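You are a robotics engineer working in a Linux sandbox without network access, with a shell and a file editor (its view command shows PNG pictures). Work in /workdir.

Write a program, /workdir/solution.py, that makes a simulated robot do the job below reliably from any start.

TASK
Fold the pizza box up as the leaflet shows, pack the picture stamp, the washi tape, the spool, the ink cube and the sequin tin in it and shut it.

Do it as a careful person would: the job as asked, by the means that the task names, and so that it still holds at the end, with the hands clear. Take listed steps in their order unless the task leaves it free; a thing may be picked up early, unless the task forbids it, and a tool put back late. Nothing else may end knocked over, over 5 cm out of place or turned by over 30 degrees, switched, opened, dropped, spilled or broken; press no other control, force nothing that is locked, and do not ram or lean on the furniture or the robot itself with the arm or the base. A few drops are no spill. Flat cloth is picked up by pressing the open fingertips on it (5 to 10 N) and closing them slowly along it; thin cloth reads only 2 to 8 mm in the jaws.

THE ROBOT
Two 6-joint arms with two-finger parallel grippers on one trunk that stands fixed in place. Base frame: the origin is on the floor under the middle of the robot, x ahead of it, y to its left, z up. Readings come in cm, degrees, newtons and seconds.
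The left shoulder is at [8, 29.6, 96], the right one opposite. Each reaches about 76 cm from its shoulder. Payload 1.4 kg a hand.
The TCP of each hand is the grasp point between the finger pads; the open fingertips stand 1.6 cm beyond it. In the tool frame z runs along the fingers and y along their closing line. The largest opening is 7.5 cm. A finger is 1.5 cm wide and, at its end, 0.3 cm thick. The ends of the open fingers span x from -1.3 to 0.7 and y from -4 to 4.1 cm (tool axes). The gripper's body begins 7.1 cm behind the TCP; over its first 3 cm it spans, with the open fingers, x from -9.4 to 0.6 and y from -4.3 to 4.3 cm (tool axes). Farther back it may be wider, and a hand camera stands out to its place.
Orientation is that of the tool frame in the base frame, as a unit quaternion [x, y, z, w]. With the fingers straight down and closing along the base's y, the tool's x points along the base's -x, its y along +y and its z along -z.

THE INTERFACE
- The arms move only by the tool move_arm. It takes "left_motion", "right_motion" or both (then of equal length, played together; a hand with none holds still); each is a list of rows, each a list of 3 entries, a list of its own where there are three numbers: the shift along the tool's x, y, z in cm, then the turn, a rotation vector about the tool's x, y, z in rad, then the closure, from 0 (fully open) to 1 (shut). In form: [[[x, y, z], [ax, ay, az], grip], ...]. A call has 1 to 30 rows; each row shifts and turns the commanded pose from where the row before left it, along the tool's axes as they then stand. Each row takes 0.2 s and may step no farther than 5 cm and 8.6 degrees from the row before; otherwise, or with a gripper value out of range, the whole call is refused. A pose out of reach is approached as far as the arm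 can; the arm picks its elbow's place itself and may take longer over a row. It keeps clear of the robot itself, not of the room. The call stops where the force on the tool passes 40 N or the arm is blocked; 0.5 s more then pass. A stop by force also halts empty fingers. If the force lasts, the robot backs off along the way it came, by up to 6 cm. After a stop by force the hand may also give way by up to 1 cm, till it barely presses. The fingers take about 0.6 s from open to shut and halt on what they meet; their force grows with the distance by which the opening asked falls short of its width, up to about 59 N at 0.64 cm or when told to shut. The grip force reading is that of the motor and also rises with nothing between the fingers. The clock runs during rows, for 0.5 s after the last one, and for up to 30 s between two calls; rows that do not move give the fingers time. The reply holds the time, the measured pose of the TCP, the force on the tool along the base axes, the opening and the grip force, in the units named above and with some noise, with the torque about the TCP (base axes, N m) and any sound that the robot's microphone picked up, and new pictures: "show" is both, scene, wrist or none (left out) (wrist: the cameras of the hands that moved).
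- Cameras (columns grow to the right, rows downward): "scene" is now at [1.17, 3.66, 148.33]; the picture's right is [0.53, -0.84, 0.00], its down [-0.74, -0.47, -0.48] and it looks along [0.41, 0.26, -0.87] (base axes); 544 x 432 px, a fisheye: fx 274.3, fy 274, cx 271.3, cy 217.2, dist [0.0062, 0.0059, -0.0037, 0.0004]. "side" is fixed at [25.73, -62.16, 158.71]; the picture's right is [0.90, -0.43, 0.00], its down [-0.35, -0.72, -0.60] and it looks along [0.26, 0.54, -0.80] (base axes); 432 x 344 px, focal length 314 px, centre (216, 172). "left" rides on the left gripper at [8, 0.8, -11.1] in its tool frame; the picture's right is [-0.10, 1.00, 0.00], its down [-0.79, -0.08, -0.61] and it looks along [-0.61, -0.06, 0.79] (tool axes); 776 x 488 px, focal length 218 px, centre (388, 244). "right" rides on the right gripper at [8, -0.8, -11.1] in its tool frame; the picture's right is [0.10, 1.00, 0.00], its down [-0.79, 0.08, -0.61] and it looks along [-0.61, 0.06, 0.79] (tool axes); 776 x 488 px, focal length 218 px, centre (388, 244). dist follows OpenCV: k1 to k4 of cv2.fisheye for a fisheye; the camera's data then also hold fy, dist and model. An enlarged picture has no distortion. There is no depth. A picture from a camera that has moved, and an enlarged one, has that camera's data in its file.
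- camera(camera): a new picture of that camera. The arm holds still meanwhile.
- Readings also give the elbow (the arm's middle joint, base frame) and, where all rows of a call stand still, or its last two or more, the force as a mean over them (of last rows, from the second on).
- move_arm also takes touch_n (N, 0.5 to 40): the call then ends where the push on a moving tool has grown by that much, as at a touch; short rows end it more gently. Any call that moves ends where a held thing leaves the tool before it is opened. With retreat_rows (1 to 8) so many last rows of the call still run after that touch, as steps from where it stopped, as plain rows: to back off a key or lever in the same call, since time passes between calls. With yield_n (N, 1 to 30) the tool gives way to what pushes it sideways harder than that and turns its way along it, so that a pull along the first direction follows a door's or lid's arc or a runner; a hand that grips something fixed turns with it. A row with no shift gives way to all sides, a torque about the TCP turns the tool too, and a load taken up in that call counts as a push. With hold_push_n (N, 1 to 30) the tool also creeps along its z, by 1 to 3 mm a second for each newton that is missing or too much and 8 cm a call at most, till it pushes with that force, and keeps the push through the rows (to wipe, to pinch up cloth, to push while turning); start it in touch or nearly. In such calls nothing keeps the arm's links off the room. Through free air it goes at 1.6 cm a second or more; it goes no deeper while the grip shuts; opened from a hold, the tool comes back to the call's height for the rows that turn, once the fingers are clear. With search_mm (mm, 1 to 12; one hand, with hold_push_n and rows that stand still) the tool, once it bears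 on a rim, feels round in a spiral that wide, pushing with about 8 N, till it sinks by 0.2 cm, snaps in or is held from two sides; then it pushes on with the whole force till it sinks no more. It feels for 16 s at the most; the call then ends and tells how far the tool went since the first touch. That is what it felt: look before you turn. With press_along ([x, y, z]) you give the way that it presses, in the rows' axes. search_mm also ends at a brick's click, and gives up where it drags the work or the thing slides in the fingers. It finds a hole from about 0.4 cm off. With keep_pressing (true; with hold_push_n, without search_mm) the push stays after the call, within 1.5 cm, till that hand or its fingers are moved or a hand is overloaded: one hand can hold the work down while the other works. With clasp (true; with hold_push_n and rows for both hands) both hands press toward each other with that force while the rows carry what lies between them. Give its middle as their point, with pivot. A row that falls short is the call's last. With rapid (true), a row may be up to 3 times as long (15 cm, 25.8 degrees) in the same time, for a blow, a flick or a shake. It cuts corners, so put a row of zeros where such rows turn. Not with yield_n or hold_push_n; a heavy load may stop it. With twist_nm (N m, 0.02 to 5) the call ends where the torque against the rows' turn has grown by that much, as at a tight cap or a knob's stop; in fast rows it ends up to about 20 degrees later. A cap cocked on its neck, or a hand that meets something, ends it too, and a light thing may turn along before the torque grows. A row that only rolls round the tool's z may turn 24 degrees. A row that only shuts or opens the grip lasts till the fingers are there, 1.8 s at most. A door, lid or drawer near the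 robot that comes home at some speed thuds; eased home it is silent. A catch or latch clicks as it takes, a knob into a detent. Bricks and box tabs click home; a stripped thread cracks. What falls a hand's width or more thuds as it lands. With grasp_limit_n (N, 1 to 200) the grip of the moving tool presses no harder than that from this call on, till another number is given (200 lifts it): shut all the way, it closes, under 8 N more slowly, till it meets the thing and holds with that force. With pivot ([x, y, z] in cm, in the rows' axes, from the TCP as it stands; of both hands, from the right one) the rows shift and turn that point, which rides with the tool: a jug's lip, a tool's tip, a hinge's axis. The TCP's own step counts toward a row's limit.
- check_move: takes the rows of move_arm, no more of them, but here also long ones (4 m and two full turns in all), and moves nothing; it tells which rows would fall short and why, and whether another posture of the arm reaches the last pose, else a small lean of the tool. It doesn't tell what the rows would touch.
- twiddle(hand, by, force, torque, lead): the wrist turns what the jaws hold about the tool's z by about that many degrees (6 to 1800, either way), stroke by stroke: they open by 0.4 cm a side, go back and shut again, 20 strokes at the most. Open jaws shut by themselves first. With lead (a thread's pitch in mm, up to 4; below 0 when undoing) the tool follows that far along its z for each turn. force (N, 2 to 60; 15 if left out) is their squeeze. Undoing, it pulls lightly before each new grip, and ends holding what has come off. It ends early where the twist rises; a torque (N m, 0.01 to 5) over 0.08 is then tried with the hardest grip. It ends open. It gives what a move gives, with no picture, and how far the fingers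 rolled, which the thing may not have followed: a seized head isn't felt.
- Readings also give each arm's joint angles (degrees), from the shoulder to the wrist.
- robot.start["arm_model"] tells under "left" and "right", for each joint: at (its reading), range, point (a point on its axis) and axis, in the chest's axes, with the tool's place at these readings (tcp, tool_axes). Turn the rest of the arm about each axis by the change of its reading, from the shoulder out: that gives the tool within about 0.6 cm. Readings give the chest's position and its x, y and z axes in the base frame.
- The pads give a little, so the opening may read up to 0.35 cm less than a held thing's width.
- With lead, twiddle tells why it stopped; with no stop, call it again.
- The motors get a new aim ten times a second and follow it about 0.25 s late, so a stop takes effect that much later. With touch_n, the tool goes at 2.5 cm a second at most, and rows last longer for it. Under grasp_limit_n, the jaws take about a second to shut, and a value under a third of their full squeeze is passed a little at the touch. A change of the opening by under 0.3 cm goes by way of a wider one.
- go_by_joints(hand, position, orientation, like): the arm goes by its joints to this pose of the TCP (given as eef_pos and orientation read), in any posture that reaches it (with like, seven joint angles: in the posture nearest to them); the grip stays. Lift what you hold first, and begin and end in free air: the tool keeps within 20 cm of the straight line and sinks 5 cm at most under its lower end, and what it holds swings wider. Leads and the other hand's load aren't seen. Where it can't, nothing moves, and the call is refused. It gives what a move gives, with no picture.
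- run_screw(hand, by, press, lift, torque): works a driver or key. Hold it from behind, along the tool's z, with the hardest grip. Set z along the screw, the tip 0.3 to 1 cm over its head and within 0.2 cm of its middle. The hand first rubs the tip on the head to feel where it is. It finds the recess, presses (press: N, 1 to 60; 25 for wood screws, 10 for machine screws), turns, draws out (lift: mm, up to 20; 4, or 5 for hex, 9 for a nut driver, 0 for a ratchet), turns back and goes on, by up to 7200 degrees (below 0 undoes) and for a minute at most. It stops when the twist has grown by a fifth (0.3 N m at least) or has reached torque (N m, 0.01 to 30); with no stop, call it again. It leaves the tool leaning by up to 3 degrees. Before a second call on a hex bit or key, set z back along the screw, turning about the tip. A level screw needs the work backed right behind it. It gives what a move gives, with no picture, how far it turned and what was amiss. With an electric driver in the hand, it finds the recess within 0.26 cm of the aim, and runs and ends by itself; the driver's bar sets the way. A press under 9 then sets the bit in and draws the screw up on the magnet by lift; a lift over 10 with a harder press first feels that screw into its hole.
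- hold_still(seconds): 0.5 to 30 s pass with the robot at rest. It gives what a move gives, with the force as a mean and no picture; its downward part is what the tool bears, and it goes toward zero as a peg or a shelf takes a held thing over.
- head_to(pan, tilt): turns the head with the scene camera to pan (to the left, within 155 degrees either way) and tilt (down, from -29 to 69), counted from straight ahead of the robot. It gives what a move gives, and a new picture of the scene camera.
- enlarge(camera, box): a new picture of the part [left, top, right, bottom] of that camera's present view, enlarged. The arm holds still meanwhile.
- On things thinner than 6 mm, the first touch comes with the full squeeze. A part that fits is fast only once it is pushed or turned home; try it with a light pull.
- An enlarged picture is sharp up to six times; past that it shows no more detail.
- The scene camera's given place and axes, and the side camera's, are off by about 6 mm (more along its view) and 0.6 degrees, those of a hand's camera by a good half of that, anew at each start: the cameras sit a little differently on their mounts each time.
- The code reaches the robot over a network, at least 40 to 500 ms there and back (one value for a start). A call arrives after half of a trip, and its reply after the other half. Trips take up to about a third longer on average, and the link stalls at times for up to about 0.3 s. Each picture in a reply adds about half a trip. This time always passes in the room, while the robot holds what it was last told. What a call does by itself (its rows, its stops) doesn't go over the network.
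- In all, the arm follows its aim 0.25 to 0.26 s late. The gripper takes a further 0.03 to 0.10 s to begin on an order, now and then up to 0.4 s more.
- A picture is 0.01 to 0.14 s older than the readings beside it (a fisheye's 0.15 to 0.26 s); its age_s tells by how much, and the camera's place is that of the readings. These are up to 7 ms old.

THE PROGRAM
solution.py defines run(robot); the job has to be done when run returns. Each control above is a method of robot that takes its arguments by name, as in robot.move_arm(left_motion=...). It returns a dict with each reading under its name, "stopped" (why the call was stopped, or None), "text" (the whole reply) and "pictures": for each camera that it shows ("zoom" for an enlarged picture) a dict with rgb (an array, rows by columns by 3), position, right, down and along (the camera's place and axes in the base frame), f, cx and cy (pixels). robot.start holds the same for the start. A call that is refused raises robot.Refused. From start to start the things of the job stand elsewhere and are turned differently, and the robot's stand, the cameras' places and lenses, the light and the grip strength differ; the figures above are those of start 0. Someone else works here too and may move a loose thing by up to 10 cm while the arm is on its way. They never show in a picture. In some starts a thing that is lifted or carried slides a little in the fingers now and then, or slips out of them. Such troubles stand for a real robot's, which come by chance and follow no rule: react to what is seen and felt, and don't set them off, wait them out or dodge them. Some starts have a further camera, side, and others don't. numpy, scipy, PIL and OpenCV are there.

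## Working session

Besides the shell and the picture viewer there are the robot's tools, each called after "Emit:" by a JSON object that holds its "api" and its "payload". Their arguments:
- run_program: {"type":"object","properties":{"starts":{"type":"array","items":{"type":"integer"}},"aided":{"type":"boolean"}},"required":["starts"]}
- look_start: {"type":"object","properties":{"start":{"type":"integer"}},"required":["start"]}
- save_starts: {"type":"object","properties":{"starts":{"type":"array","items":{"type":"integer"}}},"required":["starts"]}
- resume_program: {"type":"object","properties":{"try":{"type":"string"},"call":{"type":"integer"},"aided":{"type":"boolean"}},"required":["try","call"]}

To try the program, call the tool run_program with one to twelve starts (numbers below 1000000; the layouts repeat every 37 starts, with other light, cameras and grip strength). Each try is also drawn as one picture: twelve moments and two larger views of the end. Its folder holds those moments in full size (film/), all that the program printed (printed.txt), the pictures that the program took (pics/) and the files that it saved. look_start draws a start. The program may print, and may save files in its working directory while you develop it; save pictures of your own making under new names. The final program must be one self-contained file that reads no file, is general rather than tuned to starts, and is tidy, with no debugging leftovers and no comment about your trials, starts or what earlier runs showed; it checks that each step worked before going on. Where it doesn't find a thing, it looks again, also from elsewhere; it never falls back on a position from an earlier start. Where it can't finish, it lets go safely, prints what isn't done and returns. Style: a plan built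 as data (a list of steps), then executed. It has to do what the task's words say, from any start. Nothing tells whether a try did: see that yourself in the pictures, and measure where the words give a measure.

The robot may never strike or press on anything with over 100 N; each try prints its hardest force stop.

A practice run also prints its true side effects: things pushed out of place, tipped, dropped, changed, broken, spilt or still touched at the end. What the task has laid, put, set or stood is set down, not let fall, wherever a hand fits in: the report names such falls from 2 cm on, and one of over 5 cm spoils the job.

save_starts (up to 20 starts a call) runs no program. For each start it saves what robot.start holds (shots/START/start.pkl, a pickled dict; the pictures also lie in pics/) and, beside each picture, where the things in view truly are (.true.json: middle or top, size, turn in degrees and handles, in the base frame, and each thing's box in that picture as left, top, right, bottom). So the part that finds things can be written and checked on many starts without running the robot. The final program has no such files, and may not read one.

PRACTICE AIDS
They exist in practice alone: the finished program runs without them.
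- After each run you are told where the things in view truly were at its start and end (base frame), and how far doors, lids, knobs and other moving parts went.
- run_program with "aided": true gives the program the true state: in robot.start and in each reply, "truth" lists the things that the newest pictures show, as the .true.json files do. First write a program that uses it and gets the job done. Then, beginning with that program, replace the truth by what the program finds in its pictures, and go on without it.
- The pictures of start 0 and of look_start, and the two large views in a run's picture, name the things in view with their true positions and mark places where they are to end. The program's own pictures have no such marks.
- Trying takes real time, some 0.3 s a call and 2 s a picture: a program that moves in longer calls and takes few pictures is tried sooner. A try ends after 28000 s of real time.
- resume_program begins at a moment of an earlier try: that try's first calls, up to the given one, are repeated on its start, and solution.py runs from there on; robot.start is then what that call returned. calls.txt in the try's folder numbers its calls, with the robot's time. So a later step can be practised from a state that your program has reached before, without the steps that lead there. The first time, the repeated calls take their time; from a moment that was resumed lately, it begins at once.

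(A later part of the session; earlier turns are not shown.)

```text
truly, parts that move: pizza box right front ear turns from 90 (shut) to 0 (open) degrees: -0 at the start, -38.3 to 156 on the way, 89.6 at the end; pizza box right side turns from 90 (shut) to 0 (open) degrees: -0 at the start, -0 to 151 on the way, 90.3 at the end; pizza box front wall turns from 90 (shut) to 0 (open) degrees: -0 at the start, -3.3 to 90.5 on the way, 89.4 at the end; pizza box wall top turns from 90 (shut) to 0 (open) degrees: -0 at the start, -0.2 to 97.3 on the way, 87.5 at the end; pizza box inner wall turns from 90 (shut) to 0 (open) degrees: -0 at the start, -0.1 to 101.9 on the way, 91.7 at the end; pizza box right back ear turns from 90 (shut) to 0 (open) degrees: 0 at the start, -38.8 to 162.6 on the way, 91.7 at the end; pizza box back wall turns from 90 (shut) to 0 (open) degrees: -0 at the start, -0.6 to 13.1 on the way, 7 at the end; pizza box left front ear turns from 90 (shut) to 0 (open) degrees: -0 at the start, -33 to 155.4 on the way, 89.6 at the end
done: stand the sides up
done: crease the sides
done: turn the ears in
done: raise the front wall
done: roll the inner wall into its slots
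done: stand the wings up
done: stand the flap up
done: pack the goods
done: set right any that have shifted
done: raise the back wall
done: shut the lid
done: press the tabs home

start 202: the program ran to its end; ended at 2143 s after 917 calls; force stops 0; side effects: none; picture: runs/103_start202/film.png
truly, at the start (base frame, cm): pizza box middle [53.1, -22.4, 74.1], turned 177.0 degrees; picture stamp middle [53.8, 19.3, 75.9], turned -154.0 degrees; pizza box inside top [53.1, -22.6, 74.3], turned 177.0 degrees; washi tape middle [57.1, 10.7, 75.7], turned -160.0 degrees; spool middle [48.6, 12.5, 76.3], turned -160.0 degrees; ink cube middle [45.2, 21.5, 75.8], turned -169.0 degrees; sequin tin middle [50.7, 28.0, 75.9], turned -160.0 degrees; pizza box right front ear middle [43.0, -10.7, 74.1], turned to -0.0 degrees (shut 90.0, open 0.0); goods board middle [50.6, 18.2, 74.4], turned -160.0 degrees; pizza box right side middle [42.4, -21.9, 74.1], turned to -0.0 degrees (shut 90.0, open 0.0); pizza box front wall middle [53.6, -11.2, 74.1], turned to -0.0 degrees (shut 90.0, open 0.0); pizza box wall top middle [53.8, -8.3, 74.1], turned to -0.0 degrees (shut 90.0, open 0.0); pizza box inner wall middle [53.9, -5.5, 74.1], turned to -0.0 degrees (shut 90.0, open 0.0); pizza box right back ear middle [42.0, -33.1, 74.1], turned to 0.0 degrees (shut 90.0, open 0.0); pizza box back wall middle [52.6, -33.6, 74.1], turned to -0.0 degrees (shut 90.0, open 0.0); pizza box left front ear middle [64.3, -11.7, 74.1], turned to -0.0 degrees (shut 90.0, open 0.0)
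truly, at the end (base frame, cm): pizza box middle [46.4, -13.6, 74.1], turned -170.0 degrees; picture stamp middle [44.0, -17.9, 75.4], turned 99.0 degrees; pizza box inside top [46.4, -13.8, 74.3], turned -170.0 degrees; washi tape middle [49.9, -16.8, 75.4], turned 86.0 degrees; spool middle [49.1, -12.9, 75.8], turned 19.0 degrees; ink cube middle [48.7, -9.0, 75.3], turned 100.0 degrees; sequin tin middle [42.8, -10.6, 75.4], turned 119.0 degrees; pizza box right back ear middle [42.6, -22.8, 76.7], turned to 89.5 degrees (shut 90.0, open 0.0); pizza box back wall middle [48.0, -22.3, 76.7], turned to 87.6 degrees (shut 90.0, open 0.0); pizza box right lid wing middle [38.9, -15.4, 77.1], turned to 89.8 degrees (shut 90.0, open 0.0); pizza box right side middle [38.3, -15.1, 76.7], turned to 89.5 degrees (shut 90.0, open 0.0); pizza box lid middle [46.5, -14.3, 79.0], turned to 93.8 degrees (shut 90.0, open 0.0); pizza box left back ear middle [53.1, -20.9, 76.7], turned to 89.5 degrees (shut 90.0, open 0.0); goods board middle [50.7, 18.2, 74.4], turned -160.0 degrees; pizza box left lid wing middle [54.1, -12.7, 77.1], turned to 88.4 degrees (shut 90.0, open 0.0); pizza box right front ear middle [39.7, -6.4, 76.7], turned to 89.6 degrees (shut 90.0, open 0.0)
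truly, parts that move: pizza box right front ear turns from 90 (shut) to 0 (open) degrees: -0 at the start, -27.8 to 156.3 on the way, 89.6 at the end; pizza box right side turns from 90 (shut) to 0 (open) degrees: -0 at the start, -0 to 148.1 on the way, 89.5 at the end; pizza box front wall turns from 90 (shut) to 0 (open) degrees: -0 at the start, -4.4 to 90.5 on the way, 89.5 at the end; pizza box wall top turns from 90 (shut) to 0 (open) degrees: -0 at the start, -0.2 to 97 on the way, 88.4 at the end; pizza box inner wall turns from 90 (shut) to 0 (open) degrees: -0 at the start, -0.2 to 108.1 on the way, 92.1 at the end; pizza box right back ear turns from 90 (shut) to 0 (open) degrees: 0 at the start, -27.8 to 162.4 on the way, 89.5 at the end; pizza box back wall turns from 90 (shut) to 0 (open) degrees: -0 at the start, -0.5 to 90.5 on the way, 87.6 at the end; pizza box left front ear turns from 90 (shut) to 0 (open) degrees: -0 at the start, -33.5 to 153.9 on the way, 89.6 at the end
done: stand the sides up
done: crease the sides
done: turn the ears in
done: raise the front wall
done: roll the inner wall into its slots
done: stand the wings up
done: stand the flap up
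done: pack the goods
done: set right any that have shifted
done: raise the back wall
done: shut the lid
done: press the tabs home

start 203: the program ran to its end; ended at 2182 s after 891 calls; force stops 5, the hardest at 40 N; side effects: none; picture: runs/103_start203/film.png
truly, at the start (base frame, cm): pizza box middle [48.6, -18.5, 74.1], turned -176.0 degrees; picture stamp middle [47.9, 18.3, 75.9], turned 146.0 degrees; pizza box inside top [48.6, -18.7, 74.3], turned -176.0 degrees; washi tape middle [42.1, 11.1, 75.7], turned 140.0 degrees; spool middle [39.5, 19.5, 76.3], turned 140.0 degrees; ink cube middle [45.6, 26.9, 75.8], turned 131.0 degrees; sequin tin middle [53.9, 25.3, 75.9], turned 140.0 degrees; goods board middle [45.4, 20.5, 74.4], turned 140.0 degrees; pizza box right front ear middle [37.0, -8.1, 74.1], turned to -0.0 degrees (shut 90.0, open 0.0); pizza box right side middle [37.9, -19.4, 74.1], turned to -0.0 degrees (shut 90.0, open 0.0); pizza box wall top middle [47.5, -4.5, 74.1], turned to -0.0 degrees (shut 90.0, open 0.0); pizza box front wall middle [47.7, -7.3, 74.1], turned to -0.0 degrees (shut 90.0, open 0.0); pizza box inner wall middle [47.3, -1.6, 74.1], turned to -0.0 degrees (shut 90.0, open 0.0); pizza box right back ear middle [38.8, -30.5, 74.1], turned to 0.0 degrees (shut 90.0, open 0.0); pizza box left front ear middle [58.4, -6.5, 74.1], turned to -0.0 degrees (shut 90.0, open 0.0); pizza box back wall middle [49.4, -29.7, 74.1], turned to -0.0 degrees (shut 90.0, open 0.0)
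truly, at the end (base frame, cm): pizza box middle [40.5, -9.5, 74.1], turned -167.0 degrees; picture stamp middle [38.3, -13.9, 75.4], turned 104.0 degrees; pizza box inside top [40.5, -9.7, 74.3], turned -167.0 degrees; washi tape middle [44.6, -14.5, 75.2], turned -163.0 degrees; spool middle [43.2, -9.7, 75.8], turned 77.0 degrees; ink cube middle [42.6, -5.2, 75.3], turned 104.0 degrees; sequin tin middle [37.0, -7.7, 75.4], turned 62.0 degrees; pizza box right back ear middle [37.2, -18.9, 76.7], turned to 89.5 degrees (shut 90.0, open 0.0); pizza box back wall middle [42.5, -18.1, 76.7], turned to 87.6 degrees (shut 90.0, open 0.0); goods board middle [45.4, 20.5, 74.4], turned 140.0 degrees; pizza box left back ear middle [47.6, -16.4, 76.7], turned to 89.4 degrees (shut 90.0, open 0.0); pizza box right lid wing middle [33.1, -11.7, 77.1], turned to 89.6 degrees (shut 90.0, open 0.0); pizza box right side middle [32.5, -11.4, 76.7], turned to 89.5 degrees (shut 90.0, open 0.0); pizza box lid middle [40.6, -10.2, 79.0], turned to 93.8 degrees (shut 90.0, open 0.0); pizza box left lid wing middle [48.0, -8.2, 77.1], turned to 91.0 degrees (shut 90.0, open 0.0); pizza box left side middle [48.4, -7.7, 76.7], turned to 89.5 degrees (shut 90.0, open 0.0)
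truly, parts that move: pizza box right front ear turns from 90 (shut) to 0 (open) degrees: -0 at the start, -33.4 to 156.3 on the way, 89.6 at the end; pizza box right side turns from 90 (shut) to 0 (open) degrees: -0 at the start, -0 to 149.8 on the way, 89.5 at the end; pizza box wall top turns from 90 (shut) to 0 (open) degrees: -0 at the start, -0.2 to 97.2 on the way, 88.5 at the end; pizza box front wall turns from 90 (shut) to 0 (open) degrees: -0 at the start, -2.4 to 90.5 on the way, 89.5 at the end; pizza box inner wall turns from 90 (shut) to 0 (open) degrees: -0 at the start, -0.5 to 102.4 on the way, 92 at the end; pizza box right back ear turns from 90 (shut) to 0 (open) degrees: 0 at the start, -16.4 to 161.8 on the way, 89.5 at the end; pizza box left front ear turns from 90 (shut) to 0 (open) degrees: -0 at the start, -25.1 to 148.3 on the way, 89.6 at the end; pizza box back wall turns from 90 (shut) to 0 (open) degrees: -0 at the start, -0.7 to 90.5 on the way, 87.6 at the end
done: stand the sides up
done: crease the sides
done: turn the ears in
done: raise the front wall
done: roll the inner wall into its slots
done: stand the wings up
done: stand the flap up
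done: pack the goods
done: set right any that have shifted
done: raise the back wall
done: shut the lid
done: press the tabs home

start 204: the program ran to its end; ended at 1579 s after 753 calls; force stops 2, the hardest at 40 N; side effects: none; picture: runs/103_start204/film.png
truly, at the start (base frame, cm): pizza box middle [44.1, -30.7, 74.1], turned -13.0 degrees; picture stamp middle [55.0, 14.4, 75.9], turned 101.0 degrees; pizza box inside top [44.1, -30.5, 74.3], turned -13.0 degrees; washi tape middle [45.9, 13.4, 75.7], turned 95.0 degrees; spool middle [49.8, 21.1, 76.3], turned 95.0 degrees; ink cube middle [59.4, 22.2, 75.8], turned 86.0 degrees; sequin tin middle [64.2, 15.2, 75.9], turned 95.0 degrees; pizza box left back ear middle [36.1, -17.4, 74.1], turned to 0.0 degrees (shut 90.0, open 0.0); pizza box left lid wing middle [39.5, -6.8, 74.1], turned to 0.0 degrees (shut 90.0, open 0.0); pizza box back wall middle [46.6, -19.7, 74.1], turned to -0.0 degrees (shut 90.0, open 0.0); pizza box left side middle [33.6, -28.3, 74.1], turned to -0.0 degrees (shut 90.0, open 0.0); pizza box lid middle [48.9, -9.3, 74.1], turned to 0.0 degrees (shut 90.0, open 0.0); pizza box right back ear middle [57.0, -22.1, 74.1], turned to 0.0 degrees (shut 90.0, open 0.0); pizza box lid flap middle [51.1, 0.7, 74.1], turned to 0.0 degrees (shut 90.0, open 0.0); pizza box right lid wing middle [58.4, -11.1, 74.1], turned to 0.0 degrees (shut 90.0, open 0.0); pizza box left front ear middle [31.2, -39.3, 74.1], turned to -0.0 degrees (shut 90.0, open 0.0)
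truly, at the end (base frame, cm): pizza box middle [46.8, -14.0, 74.1], turned 18.0 degrees; picture stamp middle [48.6, -9.5, 75.4], turned 108.0 degrees; pizza box inside top [46.7, -13.8, 74.3], turned 18.0 degrees; washi tape middle [42.6, -10.5, 75.2], turned 39.0 degrees; spool middle [44.5, -15.0, 75.8], turned 41.0 degrees; ink cube middle [45.4, -19.6, 75.3], turned 19.0 degrees; sequin tin middle [50.4, -15.4, 75.4], turned 71.0 degrees; pizza box left front ear middle [44.4, -23.5, 76.7], turned to 89.6 degrees (shut 90.0, open 0.0); pizza box wall top middle [49.4, -21.9, 79.3], turned to 87.0 degrees (shut 90.0, open 0.0); pizza box left side middle [39.0, -16.5, 76.7], turned to 89.6 degrees (shut 90.0, open 0.0); pizza box front wall middle [49.5, -22.2, 76.7], turned to 89.5 degrees (shut 90.0, open 0.0); pizza box left lid wing middle [39.2, -16.0, 76.9], turned to 88.0 degrees (shut 90.0, open 0.0); pizza box inner wall middle [49.3, -21.6, 76.8], turned to 93.5 degrees (shut 90.0, open 0.0); pizza box lid flap middle [49.1, -21.1, 76.5], turned to 83.9 degrees (shut 90.0, open 0.0); pizza box lid middle [46.5, -13.3, 78.9], turned to 94.4 degrees (shut 90.0, open 0.0); pizza box right front ear middle [54.4, -20.2, 76.7], turned to 89.6 degrees (shut 90.0, open 0.0)
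truly, parts that move: pizza box left back ear turns from 90 (shut) to 0 (open) degrees: 0 at the start, -32.8 to 162.4 on the way, 90.9 at the end; pizza box left lid wing turns from 90 (shut) to 0 (open) degrees: 0 at the start, 0 to 146.9 on the way, 88 at the end; pizza box back wall turns from 90 (shut) to 0 (open) degrees: -0 at the start, -1.6 to 90.5 on the way, 88.6 at the end; pizza box left side turns from 90 (shut) to 0 (open) degrees: -0 at the start, -0 to 149.4 on the way, 89.6 at the end; pizza box lid turns from 90 (shut) to 0 (open) degrees: 0 at the start, -1.2 to 94.4 on the way, 94.4 at the end; pizza box right back ear turns from 90 (shut) to 0 (open) degrees: 0 at the start, -28.9 to 158.6 on the way, 90.8 at the end; pizza box lid flap turns from 90 (shut) to 0 (open) degrees: 0 at the start, 0 to 111.7 on the way, 83.9 at the end; pizza box right lid wing turns from 90 (shut) to 0 (open) degrees: 0 at the start, 0 to 163.2 on the way, 89.7 at the end
done: stand the sides up
done: crease the sides
done: turn the ears in
done: raise the front wall
done: roll the inner wall into its slots
done: stand the wings up
done: stand the flap up
done: pack the goods
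done: set right any that have shifted
done: raise the back wall
done: shut the lid
done: press the tabs home

start 205: the program ran to its end; ended at 1681 s after 780 calls; force stops 1, the hardest at 40 N; side effects: none; picture: runs/103_start205/film.png
truly, at the start (base frame, cm): pizza box middle [34.8, -14.8, 74.1], turned -173.0 degrees; picture stamp middle [42.5, 23.0, 75.9], turned -117.0 degrees; pizza box inside top [34.8, -15.0, 74.3], turned -173.0 degrees; washi tape middle [50.3, 18.2, 75.7], turned -123.0 degrees; spool middle [42.4, 14.5, 76.3], turned -123.0 degrees; ink cube middle [34.2, 19.6, 75.8], turned -132.0 degrees; sequin tin middle [34.8, 28.1, 75.9], turned -123.0 degrees; goods board middle [40.6, 20.2, 74.4], turned -123.0 degrees; pizza box right front ear middle [22.8, -4.9, 74.1], turned to -0.0 degrees (shut 90.0, open 0.0); pizza box inner wall middle [32.7, 2.0, 74.1], turned to -0.0 degrees (shut 90.0, open 0.0); pizza box front wall middle [33.4, -3.7, 74.1], turned to -0.0 degrees (shut 90.0, open 0.0); pizza box right side middle [24.1, -16.1, 74.1], turned to -0.0 degrees (shut 90.0, open 0.0); pizza box wall top middle [33.1, -0.8, 74.1], turned to -0.0 degrees (shut 90.0, open 0.0); pizza box left front ear middle [44.1, -2.4, 74.1], turned to -0.0 degrees (shut 90.0, open 0.0); pizza box left side middle [45.4, -13.5, 74.1], turned to -0.0 degrees (shut 90.0, open 0.0); pizza box right back ear middle [25.5, -27.2, 74.1], turned to 0.0 degrees (shut 90.0, open 0.0)
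truly, at the end (base frame, cm): pizza box middle [34.5, -10.1, 74.1], turned -165.0 degrees; picture stamp middle [32.6, -14.4, 75.4], turned 105.0 degrees; pizza box inside top [34.6, -10.2, 74.3], turned -165.0 degrees; washi tape middle [38.6, -13.9, 75.2], turned 117.0 degrees; spool middle [37.3, -9.8, 75.8], turned -65.0 degrees; ink cube middle [36.4, -5.1, 75.3], turned -75.0 degrees; sequin tin middle [31.0, -8.5, 75.4], turned 161.0 degrees; pizza box right back ear middle [31.5, -19.5, 76.7], turned to 89.5 degrees (shut 90.0, open 0.0); pizza box back wall middle [36.8, -18.5, 76.7], turned to 87.6 degrees (shut 90.0, open 0.0); goods board middle [40.6, 20.3, 74.4], turned -123.0 degrees; pizza box left back ear middle [41.8, -16.7, 76.7], turned to 89.6 degrees (shut 90.0, open 0.0); pizza box lid middle [34.7, -10.7, 79.1], turned to 93.4 degrees (shut 90.0, open 0.0); pizza box right lid wing middle [27.3, -12.4, 77.1], turned to 92.7 degrees (shut 90.0, open 0.0); pizza box right side middle [26.6, -12.2, 76.7], turned to 89.4 degrees (shut 90.0, open 0.0); pizza box left lid wing middle [42.1, -8.5, 77.1], turned to 89.7 degrees (shut 90.0, open 0.0); pizza box left side middle [42.4, -8.0, 76.7], turned to 89.4 degrees (shut 90.0, open 0.0)
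truly, parts that move: pizza box right front ear turns from 90 (shut) to 0 (open) degrees: -0 at the start, -27.9 to 156.6 on the way, 89.6 at the end; pizza box inner wall turns from 90 (shut) to 0 (open) degrees: -0 at the start, -0.1 to 107.5 on the way, 91.9 at the end; pizza box front wall turns from 90 (shut) to 0 (open) degrees: -0 at the start, -4.5 to 90.5 on the way, 89.5 at the end; pizza box right side turns from 90 (shut) to 0 (open) degrees: -0 at the start, -0 to 148.3 on the way, 89.4 at the end; pizza box wall top turns from 90 (shut) to 0 (open) degrees: -0 at the start, -0.3 to 96.8 on the way, 88.6 at the end; pizza box left front ear turns from 90 (shut) to 0 (open) degrees: -0 at the start, -34.9 to 156.3 on the way, 89.6 at the end; pizza box left side turns from 90 (shut) to 0 (open) degrees: -0 at the start, -0 to 150.2 on the way, 89.4 at the end; pizza box right back ear turns from 90 (shut) to 0 (open) degrees: 0 at the start, -28.3 to 162.4 on the way, 89.5 at the end
done: stand the sides up
done: crease the sides
done: turn the ears in
done: raise the front wall
done: roll the inner wall into its slots
done: stand the wings up
done: stand the flap up
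done: pack the goods
done: set right any that have shifted
done: raise the back wall
done: shut the lid
done: press the tabs home

start 206: the program ran to its end; ended at 1719 s after 799 calls; force stops 0; side effects: none; picture: runs/103_start206/film.png
truly, at the start (base frame, cm): pizza box middle [34.6, -15.0, 74.1], turned -171.0 degrees; picture stamp middle [50.0, 16.4, 75.9], turned -133.0 degrees; pizza box inside top [34.7, -15.2, 74.3], turned -171.0 degrees; washi tape middle [56.1, 9.6, 75.7], turned -139.0 degrees; spool middle [47.5, 8.2, 76.3], turned -139.0 degrees; ink cube middle [41.1, 15.4, 75.8], turned -148.0 degrees; sequin tin middle [44.0, 23.4, 75.9], turned -139.0 degrees; pizza box right side middle [24.1, -16.7, 74.1], turned to -0.0 degrees (shut 90.0, open 0.0); goods board middle [47.4, 14.2, 74.4], turned -139.0 degrees; pizza box front wall middle [32.9, -3.9, 74.1], turned to -0.0 degrees (shut 90.0, open 0.0); pizza box right front ear middle [22.3, -5.6, 74.1], turned to -0.0 degrees (shut 90.0, open 0.0); pizza box wall top middle [32.4, -1.1, 74.1], turned to -0.0 degrees (shut 90.0, open 0.0); pizza box back wall middle [36.4, -26.1, 74.1], turned to -0.0 degrees (shut 90.0, open 0.0); pizza box inner wall middle [32.0, 1.7, 74.1], turned to -0.0 degrees (shut 90.0, open 0.0); pizza box left side middle [45.2, -13.3, 74.1], turned to -0.0 degrees (shut 90.0, open 0.0); pizza box right back ear middle [25.8, -27.8, 74.1], turned to 0.0 degrees (shut 90.0, open 0.0)
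truly, at the end (base frame, cm): pizza box middle [39.1, -13.8, 74.1], turned -172.0 degrees; picture stamp middle [36.5, -17.6, 75.4], turned 97.0 degrees; pizza box inside top [39.1, -13.9, 74.3], turned -172.0 degrees; washi tape middle [42.6, -17.7, 76.4], turned 120.0 degrees; spool middle [41.8, -13.9, 75.8], turned 18.0 degrees; ink cube middle [41.8, -9.3, 75.3], turned -82.0 degrees; sequin tin middle [35.7, -11.4, 75.4], turned 151.0 degrees; pizza box right back ear middle [35.0, -22.7, 76.7], turned to 89.6 degrees (shut 90.0, open 0.0); pizza box back wall middle [40.3, -22.4, 76.7], turned to 87.6 degrees (shut 90.0, open 0.0); pizza box left back ear middle [45.5, -21.3, 76.7], turned to 89.6 degrees (shut 90.0, open 0.0); pizza box lid middle [39.2, -14.5, 79.0], turned to 93.9 degrees (shut 90.0, open 0.0); pizza box right lid wing middle [31.5, -15.2, 77.0], turned to 88.6 degrees (shut 90.0, open 0.0); pizza box right side middle [31.0, -14.9, 76.7], turned to 89.5 degrees (shut 90.0, open 0.0); pizza box left lid wing middle [46.8, -13.1, 77.0], turned to 89.9 degrees (shut 90.0, open 0.0); pizza box left side middle [47.2, -12.6, 76.7], turned to 89.5 degrees (shut 90.0, open 0.0); pizza box wall top middle [38.0, -5.5, 79.3], turned to 87.7 degrees (shut 90.0, open 0.0)
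truly, parts that move: pizza box right side turns from 90 (shut) to 0 (open) degrees: -0 at the start, -0 to 148.2 on the way, 89.5 at the end; pizza box front wall turns from 90 (shut) to 0 (open) degrees: -0 at the start, -4.2 to 90.5 on the way, 89.5 at the end; pizza box right front ear turns from 90 (shut) to 0 (open) degrees: -0 at the start, -27.8 to 156.4 on the way, 89.6 at the end; pizza box wall top turns from 90 (shut) to 0 (open) degrees: -0 at the start, -0.3 to 97.2 on the way, 87.7 at the end; pizza box back wall turns from 90 (shut) to 0 (open) degrees: -0 at the start, -5 to 90.5 on the way, 87.6 at the end; pizza box inner wall turns from 90 (shut) to 0 (open) degrees: -0 at the start, -0.4 to 107.8 on the way, 92.8 at the end; pizza box left side turns from 90 (shut) to 0 (open) degrees: -0 at the start, -0 to 148.7 on the way, 89.5 at the end; pizza box right back ear turns from 90 (shut) to 0 (open) degrees: 0 at the start, -27.8 to 161.6 on the way, 89.6 at the end
done: stand the sides up
done: crease the sides
done: turn the ears in
done: raise the front wall
done: roll the inner wall into its slots
done: stand the wings up
done: stand the flap up
done: pack the goods
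done: set right any that have shifted
done: raise the back wall
done: shut the lid
done: press the tabs home

start 207: the program ran to its end; ended at 1806 s after 832 calls; force stops 3, the hardest at 40 N; side effects: none; picture: runs/103_start207/film.png
truly, at the start (base frame, cm): pizza box middle [48.3, -25.5, 74.1], turned -157.0 degrees; picture stamp middle [49.6, 21.0, 75.9], turned -162.0 degrees; pizza box inside top [48.4, -25.6, 74.3], turned -157.0 degrees; washi tape middle [51.8, 12.0, 75.7], turned -168.0 degrees; spool middle [43.6, 14.9, 76.3], turned -168.0 degrees; ink cube middle [41.3, 24.2, 75.8], turned -177.0 degrees; sequin tin middle [47.6, 29.9, 75.9], turned -168.0 degrees; pizza box inner wall middle [41.7, -9.8, 74.1], turned to -0.0 degrees (shut 90.0, open 0.0); pizza box right front ear middle [34.1, -19.3, 74.1], turned to -0.0 degrees (shut 90.0, open 0.0); pizza box wall top middle [42.8, -12.5, 74.1], turned to -0.0 degrees (shut 90.0, open 0.0); pizza box front wall middle [43.9, -15.1, 74.1], turned to -0.0 degrees (shut 90.0, open 0.0); pizza box right side middle [38.4, -29.6, 74.1], turned to -0.0 degrees (shut 90.0, open 0.0); pizza box left front ear middle [53.8, -10.9, 74.1], turned to -0.0 degrees (shut 90.0, open 0.0); pizza box left side middle [58.2, -21.3, 74.1], turned to -0.0 degrees (shut 90.0, open 0.0); goods board middle [46.3, 20.2, 74.4], turned -168.0 degrees; pizza box right back ear middle [42.8, -39.9, 74.1], turned to 0.0 degrees (shut 90.0, open 0.0)
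truly, at the end (base frame, cm): pizza box middle [38.9, -8.9, 74.1], turned -172.0 degrees; picture stamp middle [36.4, -12.9, 75.4], turned 98.0 degrees; pizza box inside top [38.9, -9.0, 74.3], turned -172.0 degrees; washi tape middle [42.5, -13.3, 75.2], turned 155.0 degrees; spool middle [41.5, -8.4, 75.8], turned 126.0 degrees; ink cube middle [41.5, -4.4, 75.3], turned 98.0 degrees; sequin tin middle [35.7, -6.5, 75.4], turned 110.0 degrees; pizza box right back ear middle [34.7, -17.8, 76.7], turned to 89.7 degrees (shut 90.0, open 0.0); pizza box back wall middle [40.1, -17.6, 76.7], turned to 87.6 degrees (shut 90.0, open 0.0); goods board middle [46.3, 20.2, 74.4], turned -167.0 degrees; pizza box left back ear middle [45.3, -16.4, 76.7], turned to 89.7 degrees (shut 90.0, open 0.0); pizza box right lid wing middle [31.3, -10.3, 77.0], turned to 89.4 degrees (shut 90.0, open 0.0); pizza box lid middle [39.0, -9.6, 79.0], turned to 93.9 degrees (shut 90.0, open 0.0); pizza box right side middle [30.8, -10.0, 76.7], turned to 89.5 degrees (shut 90.0, open 0.0); pizza box left lid wing middle [46.6, -8.3, 77.0], turned to 88.8 degrees (shut 90.0, open 0.0); pizza box left side middle [47.0, -7.8, 76.7], turned to 89.5 degrees (shut 90.0, open 0.0)
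truly, parts that move: pizza box inner wall turns from 90 (shut) to 0 (open) degrees: -0 at the start, -0.3 to 109.8 on the way, 92.2 at the end; pizza box right front ear turns from 90 (shut) to 0 (open) degrees: -0 at the start, -27.8 to 156.5 on the way, 89.6 at the end; pizza box wall top turns from 90 (shut) to 0 (open) degrees: -0 at the start, -0.4 to 96.8 on the way, 88.3 at the end; pizza box front wall turns from 90 (shut) to 0 (open) degrees: -0 at the start, -5.8 to 90.5 on the way, 89.5 at the end; pizza box right side turns from 90 (shut) to 0 (open) degrees: -0 at the start, -0 to 148.3 on the way, 89.5 at the end; pizza box left front ear turns from 90 (shut) to 0 (open) degrees: -0 at the start, -29.4 to 154.9 on the way, 89.6 at the end; pizza box left side turns from 90 (shut) to 0 (open) degrees: -0 at the start, -0 to 148.7 on the way, 89.5 at the end; pizza box right back ear turns from 90 (shut) to 0 (open) degrees: 0 at the start, -28 to 162.7 on the way, 89.7 at the end
done: stand the sides up
done: crease the sides
done: turn the ears in
done: raise the front wall
done: roll the inner wall into its slots
done: stand the wings up
done: stand the flap up
done: pack the goods
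done: set right any that have shifted
done: raise the back wall
done: shut the lid
done: press the tabs home

start 208: the program ran to its end; ended at 1796 s after 785 calls; force stops 1, the hardest at 40 N; side effects: none; picture: runs/103_start208/film.png
truly, at the start (base frame, cm): pizza box middle [46.3, -16.4, 74.1], turned -15.0 degrees; picture stamp middle [50.3, 31.0, 75.9], turned -68.0 degrees; pizza box inside top [46.3, -16.3, 74.3], turned -15.0 degrees; washi tape middle [59.1, 33.7, 75.7], turned -74.0 degrees; spool middle [56.7, 25.3, 76.3], turned -74.0 degrees; ink cube middle [47.6, 22.5, 75.8], turned -83.0 degrees; sequin tin middle [41.5, 28.4, 75.9], turned -74.0 degrees; pizza box left back ear middle [38.8, -2.9, 74.1], turned to 0.0 degrees (shut 90.0, open 0.0); pizza box left side middle [35.9, -13.7, 74.1], turned to -0.0 degrees (shut 90.0, open 0.0); pizza box left lid wing middle [42.5, 7.6, 74.1], turned to 0.0 degrees (shut 90.0, open 0.0); pizza box back wall middle [49.1, -5.5, 74.1], turned to -0.0 degrees (shut 90.0, open 0.0); pizza box lid middle [51.8, 4.8, 74.1], turned to 0.0 degrees (shut 90.0, open 0.0); pizza box left front ear middle [33.1, -24.6, 74.1], turned to -0.0 degrees (shut 90.0, open 0.0); pizza box lid flap middle [54.4, 14.7, 74.1], turned to 0.0 degrees (shut 90.0, open 0.0); pizza box front wall middle [43.5, -27.3, 74.1], turned to -0.0 degrees (shut 90.0, open 0.0); pizza box right back ear middle [59.5, -8.3, 74.1], turned to 0.0 degrees (shut 90.0, open 0.0)
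truly, at the end (base frame, cm): pizza box middle [49.3, -9.8, 74.1], turned 25.0 degrees; picture stamp middle [50.6, -4.9, 75.4], turned -65.0 degrees; pizza box inside top [49.2, -9.6, 74.3], turned 25.0 degrees; washi tape middle [44.3, -5.9, 75.2], turned -139.0 degrees; spool middle [46.6, -10.3, 75.8], turned -138.0 degrees; ink cube middle [48.3, -15.0, 75.3], turned -155.0 degrees; sequin tin middle [53.0, -11.1, 75.4], turned -109.0 degrees; goods board middle [51.3, 27.7, 74.4], turned -74.0 degrees; pizza box left front ear middle [48.1, -19.5, 76.7], turned to 89.6 degrees (shut 90.0, open 0.0); pizza box left side middle [41.9, -13.2, 76.7], turned to 89.3 degrees (shut 90.0, open 0.0); pizza box left lid wing middle [42.1, -12.7, 77.2], turned to 89.2 degrees (shut 90.0, open 0.0); pizza box wall top middle [52.8, -17.3, 79.3], turned to 83.2 degrees (shut 90.0, open 0.0); pizza box front wall middle [53.0, -17.6, 76.7], turned to 89.5 degrees (shut 90.0, open 0.0); pizza box lid flap middle [52.5, -16.6, 77.1], turned to 87.1 degrees (shut 90.0, open 0.0); pizza box inner wall middle [52.7, -17.0, 76.8], turned to 95.9 degrees (shut 90.0, open 0.0); pizza box lid middle [49.0, -9.1, 79.2], turned to 92.6 degrees (shut 90.0, open 0.0)
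truly, parts that move: pizza box left back ear turns from 90 (shut) to 0 (open) degrees: 0 at the start, -30.8 to 162 on the way, 89.4 at the end; pizza box left side turns from 90 (shut) to 0 (open) degrees: -0 at the start, -0 to 148.9 on the way, 89.3 at the end; pizza box left lid wing turns from 90 (shut) to 0 (open) degrees: 0 at the start, 0 to 152.2 on the way, 89.2 at the end; pizza box back wall turns from 90 (shut) to 0 (open) degrees: -0 at the start, -2.7 to 90.6 on the way, 87.5 at the end; pizza box lid turns from 90 (shut) to 0 (open) degrees: 0 at the start, -1.6 to 92.7 on the way, 92.6 at the end; pizza box left front ear turns from 90 (shut) to 0 (open) degrees: -0 at the start, -30.3 to 156.2 on the way, 89.6 at the end; pizza box lid flap turns from 90 (shut) to 0 (open) degrees: 0 at the start, 0 to 103.4 on the way, 87.1 at the end; pizza box front wall turns from 90 (shut) to 0 (open) degrees: -0 at the start, -0.1 to 90.5 on the way, 89.5 at the end
done: stand the sides up
done: crease the sides
done: turn the ears in
done: raise the front wall
done: roll the inner wall into its slots
done: stand the wings up
done: stand the flap up
done: pack the goods
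done: set right any that have shifted
done: raise the back wall
stopped, as the lid did not come right in 5 attempts; not done: shut the lid, press the tabs home

start 209: the program ran to its end; ended at 1713 s after 844 calls; force stops 3, the hardest at 40 N; side effects: none; picture: runs/103_start209/film.png
truly, at the start (base frame, cm): pizza box middle [46.1, -7.8, 74.1], turned 142.0 degrees; picture stamp middle [43.7, 28.6, 75.9], turned -139.0 degrees; pizza box inside top [46.0, -8.0, 74.3], turned 142.0 degrees; washi tape middle [49.2, 21.2, 75.7], turned -145.0 degrees; spool middle [40.5, 20.7, 76.3], turned -145.0 degrees; ink cube middle [34.8, 28.4, 75.8], turned -154.0 degrees; sequin tin middle [38.5, 36.1, 75.9], turned -145.0 degrees; pizza box right back ear middle [30.8, -10.0, 74.1], turned to 0.0 degrees (shut 90.0, open 0.0); pizza box right side middle [37.7, -1.2, 74.1], turned to -0.0 degrees (shut 90.0, open 0.0); goods board middle [41.0, 26.6, 74.4], turned -145.0 degrees; pizza box right lid wing middle [24.7, -19.3, 74.1], turned to 0.0 degrees (shut 90.0, open 0.0); pizza box right front ear middle [44.6, 7.6, 74.1], turned to -0.0 degrees (shut 90.0, open 0.0); pizza box back wall middle [39.2, -16.7, 74.1], turned to -0.0 degrees (shut 90.0, open 0.0); pizza box lid middle [32.5, -25.1, 74.1], turned to 0.0 degrees (shut 90.0, open 0.0); pizza box front wall middle [53.0, 1.0, 74.1], turned to -0.0 degrees (shut 90.0, open 0.0); pizza box wall top middle [54.8, 3.3, 74.1], turned to -0.0 degrees (shut 90.0, open 0.0)
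truly, at the end (base frame, cm): pizza box middle [36.8, -13.0, 74.1], turned -176.0 degrees; picture stamp middle [33.7, -16.8, 75.4], turned 94.0 degrees; pizza box inside top [36.8, -13.2, 74.3], turned -176.0 degrees; washi tape middle [40.1, -17.7, 75.2], turned 145.0 degrees; spool middle [39.5, -12.6, 75.8], turned 146.0 degrees; ink cube middle [39.7, -8.2, 75.3], turned 95.0 degrees; sequin tin middle [33.7, -10.5, 75.4], turned 146.0 degrees; goods board middle [41.0, 26.6, 74.4], turned -145.0 degrees; pizza box right back ear middle [32.1, -21.7, 76.7], turned to 89.6 degrees (shut 90.0, open 0.0); pizza box back wall middle [37.4, -21.7, 76.7], turned to 87.5 degrees (shut 90.0, open 0.0); pizza box left back ear middle [42.7, -20.9, 76.7], turned to 89.5 degrees (shut 90.0, open 0.0); pizza box lid middle [36.8, -13.7, 79.2], turned to 92.5 degrees (shut 90.0, open 0.0); pizza box right lid wing middle [29.1, -14.0, 77.3], turned to 89.0 degrees (shut 90.0, open 0.0); pizza box right side middle [28.6, -13.6, 76.7], turned to 89.3 degrees (shut 90.0, open 0.0); pizza box left lid wing middle [44.4, -12.8, 77.3], turned to 93.1 degrees (shut 90.0, open 0.0); pizza box left side middle [44.9, -12.4, 76.7], turned to 89.3 degrees (shut 90.0, open 0.0)
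truly, parts that move: pizza box right back ear turns from 90 (shut) to 0 (open) degrees: 0 at the start, -31 to 162 on the way, 89.6 at the end; pizza box right side turns from 90 (shut) to 0 (open) degrees: -0 at the start, -0 to 149 on the way, 89.3 at the end; pizza box right lid wing turns from 90 (shut) to 0 (open) degrees: 0 at the start, 0 to 158.8 on the way, 89 at the end; pizza box right front ear turns from 90 (shut) to 0 (open) degrees: -0 at the start, -30.5 to 156.3 on the way, 89.6 at the end; pizza box back wall turns from 90 (shut) to 0 (open) degrees: -0 at the start, -0.5 to 90.5 on the way, 87.5 at the end; pizza box lid turns from 90 (shut) to 0 (open) degrees: 0 at the start, -1.2 to 92.6 on the way, 92.5 at the end; pizza box front wall turns from 90 (shut) to 0 (open) degrees: -0 at the start, -7.5 to 90.5 on the way, 89.5 at the end; pizza box wall top turns from 90 (shut) to 0 (open) degrees: -0 at the start, -0.4 to 97.1 on the way, 88.5 at the end
done: stand the sides up
done: crease the sides
done: turn the ears in
done: raise the front wall
done: roll the inner wall into its slots
done: stand the wings up
done: stand the flap up
done: pack the goods
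done: set right any that have shifted
done: raise the back wall
done: shut the lid
done: press the tabs home

start 210: the program ran to its end; ended at 2101 s after 1045 calls; force stops 1, the hardest at 40 N; side effects: none; picture: runs/103_start210/film.png
truly, at the start (base frame, cm): pizza box middle [50.0, -13.6, 74.1], turned 177.0 degrees; picture stamp middle [52.2, 21.5, 75.9], turned 41.0 degrees; pizza box inside top [49.9, -13.8, 74.3], turned 177.0 degrees; washi tape middle [46.7, 28.8, 75.7], turned 35.0 degrees; spool middle [55.4, 29.4, 76.3], turned 35.0 degrees; ink cube middle [61.1, 21.7, 75.8], turned 26.0 degrees; sequin tin middle [57.5, 14.0, 75.9], turned 35.0 degrees; pizza box right side middle [39.2, -13.1, 74.1], turned to -0.0 degrees (shut 90.0, open 0.0); pizza box right front ear middle [39.8, -1.9, 74.1], turned to -0.0 degrees (shut 90.0, open 0.0); pizza box right back ear middle [38.8, -24.3, 74.1], turned to 0.0 degrees (shut 90.0, open 0.0); goods board middle [54.9, 23.4, 74.4], turned 35.0 degrees; pizza box front wall middle [50.5, -2.4, 74.1], turned to -0.0 degrees (shut 90.0, open 0.0); pizza box wall top middle [50.6, 0.5, 74.1], turned to -0.0 degrees (shut 90.0, open 0.0); pizza box inner wall middle [50.7, 3.4, 74.1], turned to -0.0 degrees (shut 90.0, open 0.0); pizza box back wall middle [49.4, -24.8, 74.1], turned to -0.0 degrees (shut 90.0, open 0.0); pizza box right lid wing middle [39.3, -35.4, 74.1], turned to 0.0 degrees (shut 90.0, open 0.0)
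truly, at the end (base frame, cm): pizza box middle [46.0, 0.2, 74.1], turned 173.0 degrees; picture stamp middle [42.4, -3.0, 75.4], turned -98.0 degrees; pizza box inside top [46.0, 0.0, 74.3], turned 173.0 degrees; washi tape middle [48.4, -5.0, 75.2], turned -34.0 degrees; spool middle [48.7, 0.0, 75.8], turned -65.0 degrees; ink cube middle [49.7, 4.3, 75.3], turned -97.0 degrees; sequin tin middle [43.6, 4.0, 75.4], turned -49.0 degrees; goods board middle [54.9, 23.4, 74.4], turned 35.0 degrees; pizza box right back ear middle [39.7, -7.4, 76.7], turned to 89.5 degrees (shut 90.0, open 0.0); pizza box back wall middle [44.9, -8.5, 76.7], turned to 87.6 degrees (shut 90.0, open 0.0); pizza box right front ear middle [41.9, 9.2, 76.7], turned to 89.6 degrees (shut 90.0, open 0.0); pizza box left back ear middle [50.2, -8.8, 76.7], turned to 89.5 degrees (shut 90.0, open 0.0); pizza box wall top middle [47.1, 8.5, 79.3], turned to 89.7 degrees (shut 90.0, open 0.0); pizza box front wall middle [47.2, 8.8, 76.7], turned to 89.5 degrees (shut 90.0, open 0.0); pizza box inner wall middle [47.1, 8.2, 76.7], turned to 90.8 degrees (shut 90.0, open 0.0)
truly, parts that move: pizza box right side turns from 90 (shut) to 0 (open) degrees: -0 at the start, -6.8 to 151.8 on the way, 90.3 at the end; pizza box right front ear turns from 90 (shut) to 0 (open) degrees: -0 at the start, -41.4 to 155.6 on the way, 89.6 at the end; pizza box right back ear turns from 90 (shut) to 0 (open) degrees: 0 at the start, -41.8 to 162.1 on the way, 89.5 at the end; pizza box front wall turns from 90 (shut) to 0 (open) degrees: -0 at the start, -1.6 to 90.5 on the way, 89.5 at the end; pizza box wall top turns from 90 (shut) to 0 (open) degrees: -0 at the start, -0.1 to 97.1 on the way, 89.7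 at the end; pizza box inner wall turns from 90 (shut) to 0 (open) degrees: -0 at the start, -0.6 to 108.8 on the way, 90.8 at the end; pizza box back wall turns from 90 (shut) to 0 (open) degrees: -0 at the start, -10.2 to 90.5 on the way, 87.6 at the end; pizza box right lid wing turns from 90 (shut) to 0 (open) degrees: 0 at the start, 0 to 154.3 on the way, 90.2 at the end
done: stand the sides up
done: crease the sides
done: turn the ears in
done: raise the front wall
done: roll the inner wall into its slots
done: stand the wings up
done: stand the flap up
done: pack the goods
done: set right any that have shifted
done: raise the back wall
done: shut the lid
done: press the tabs home
```

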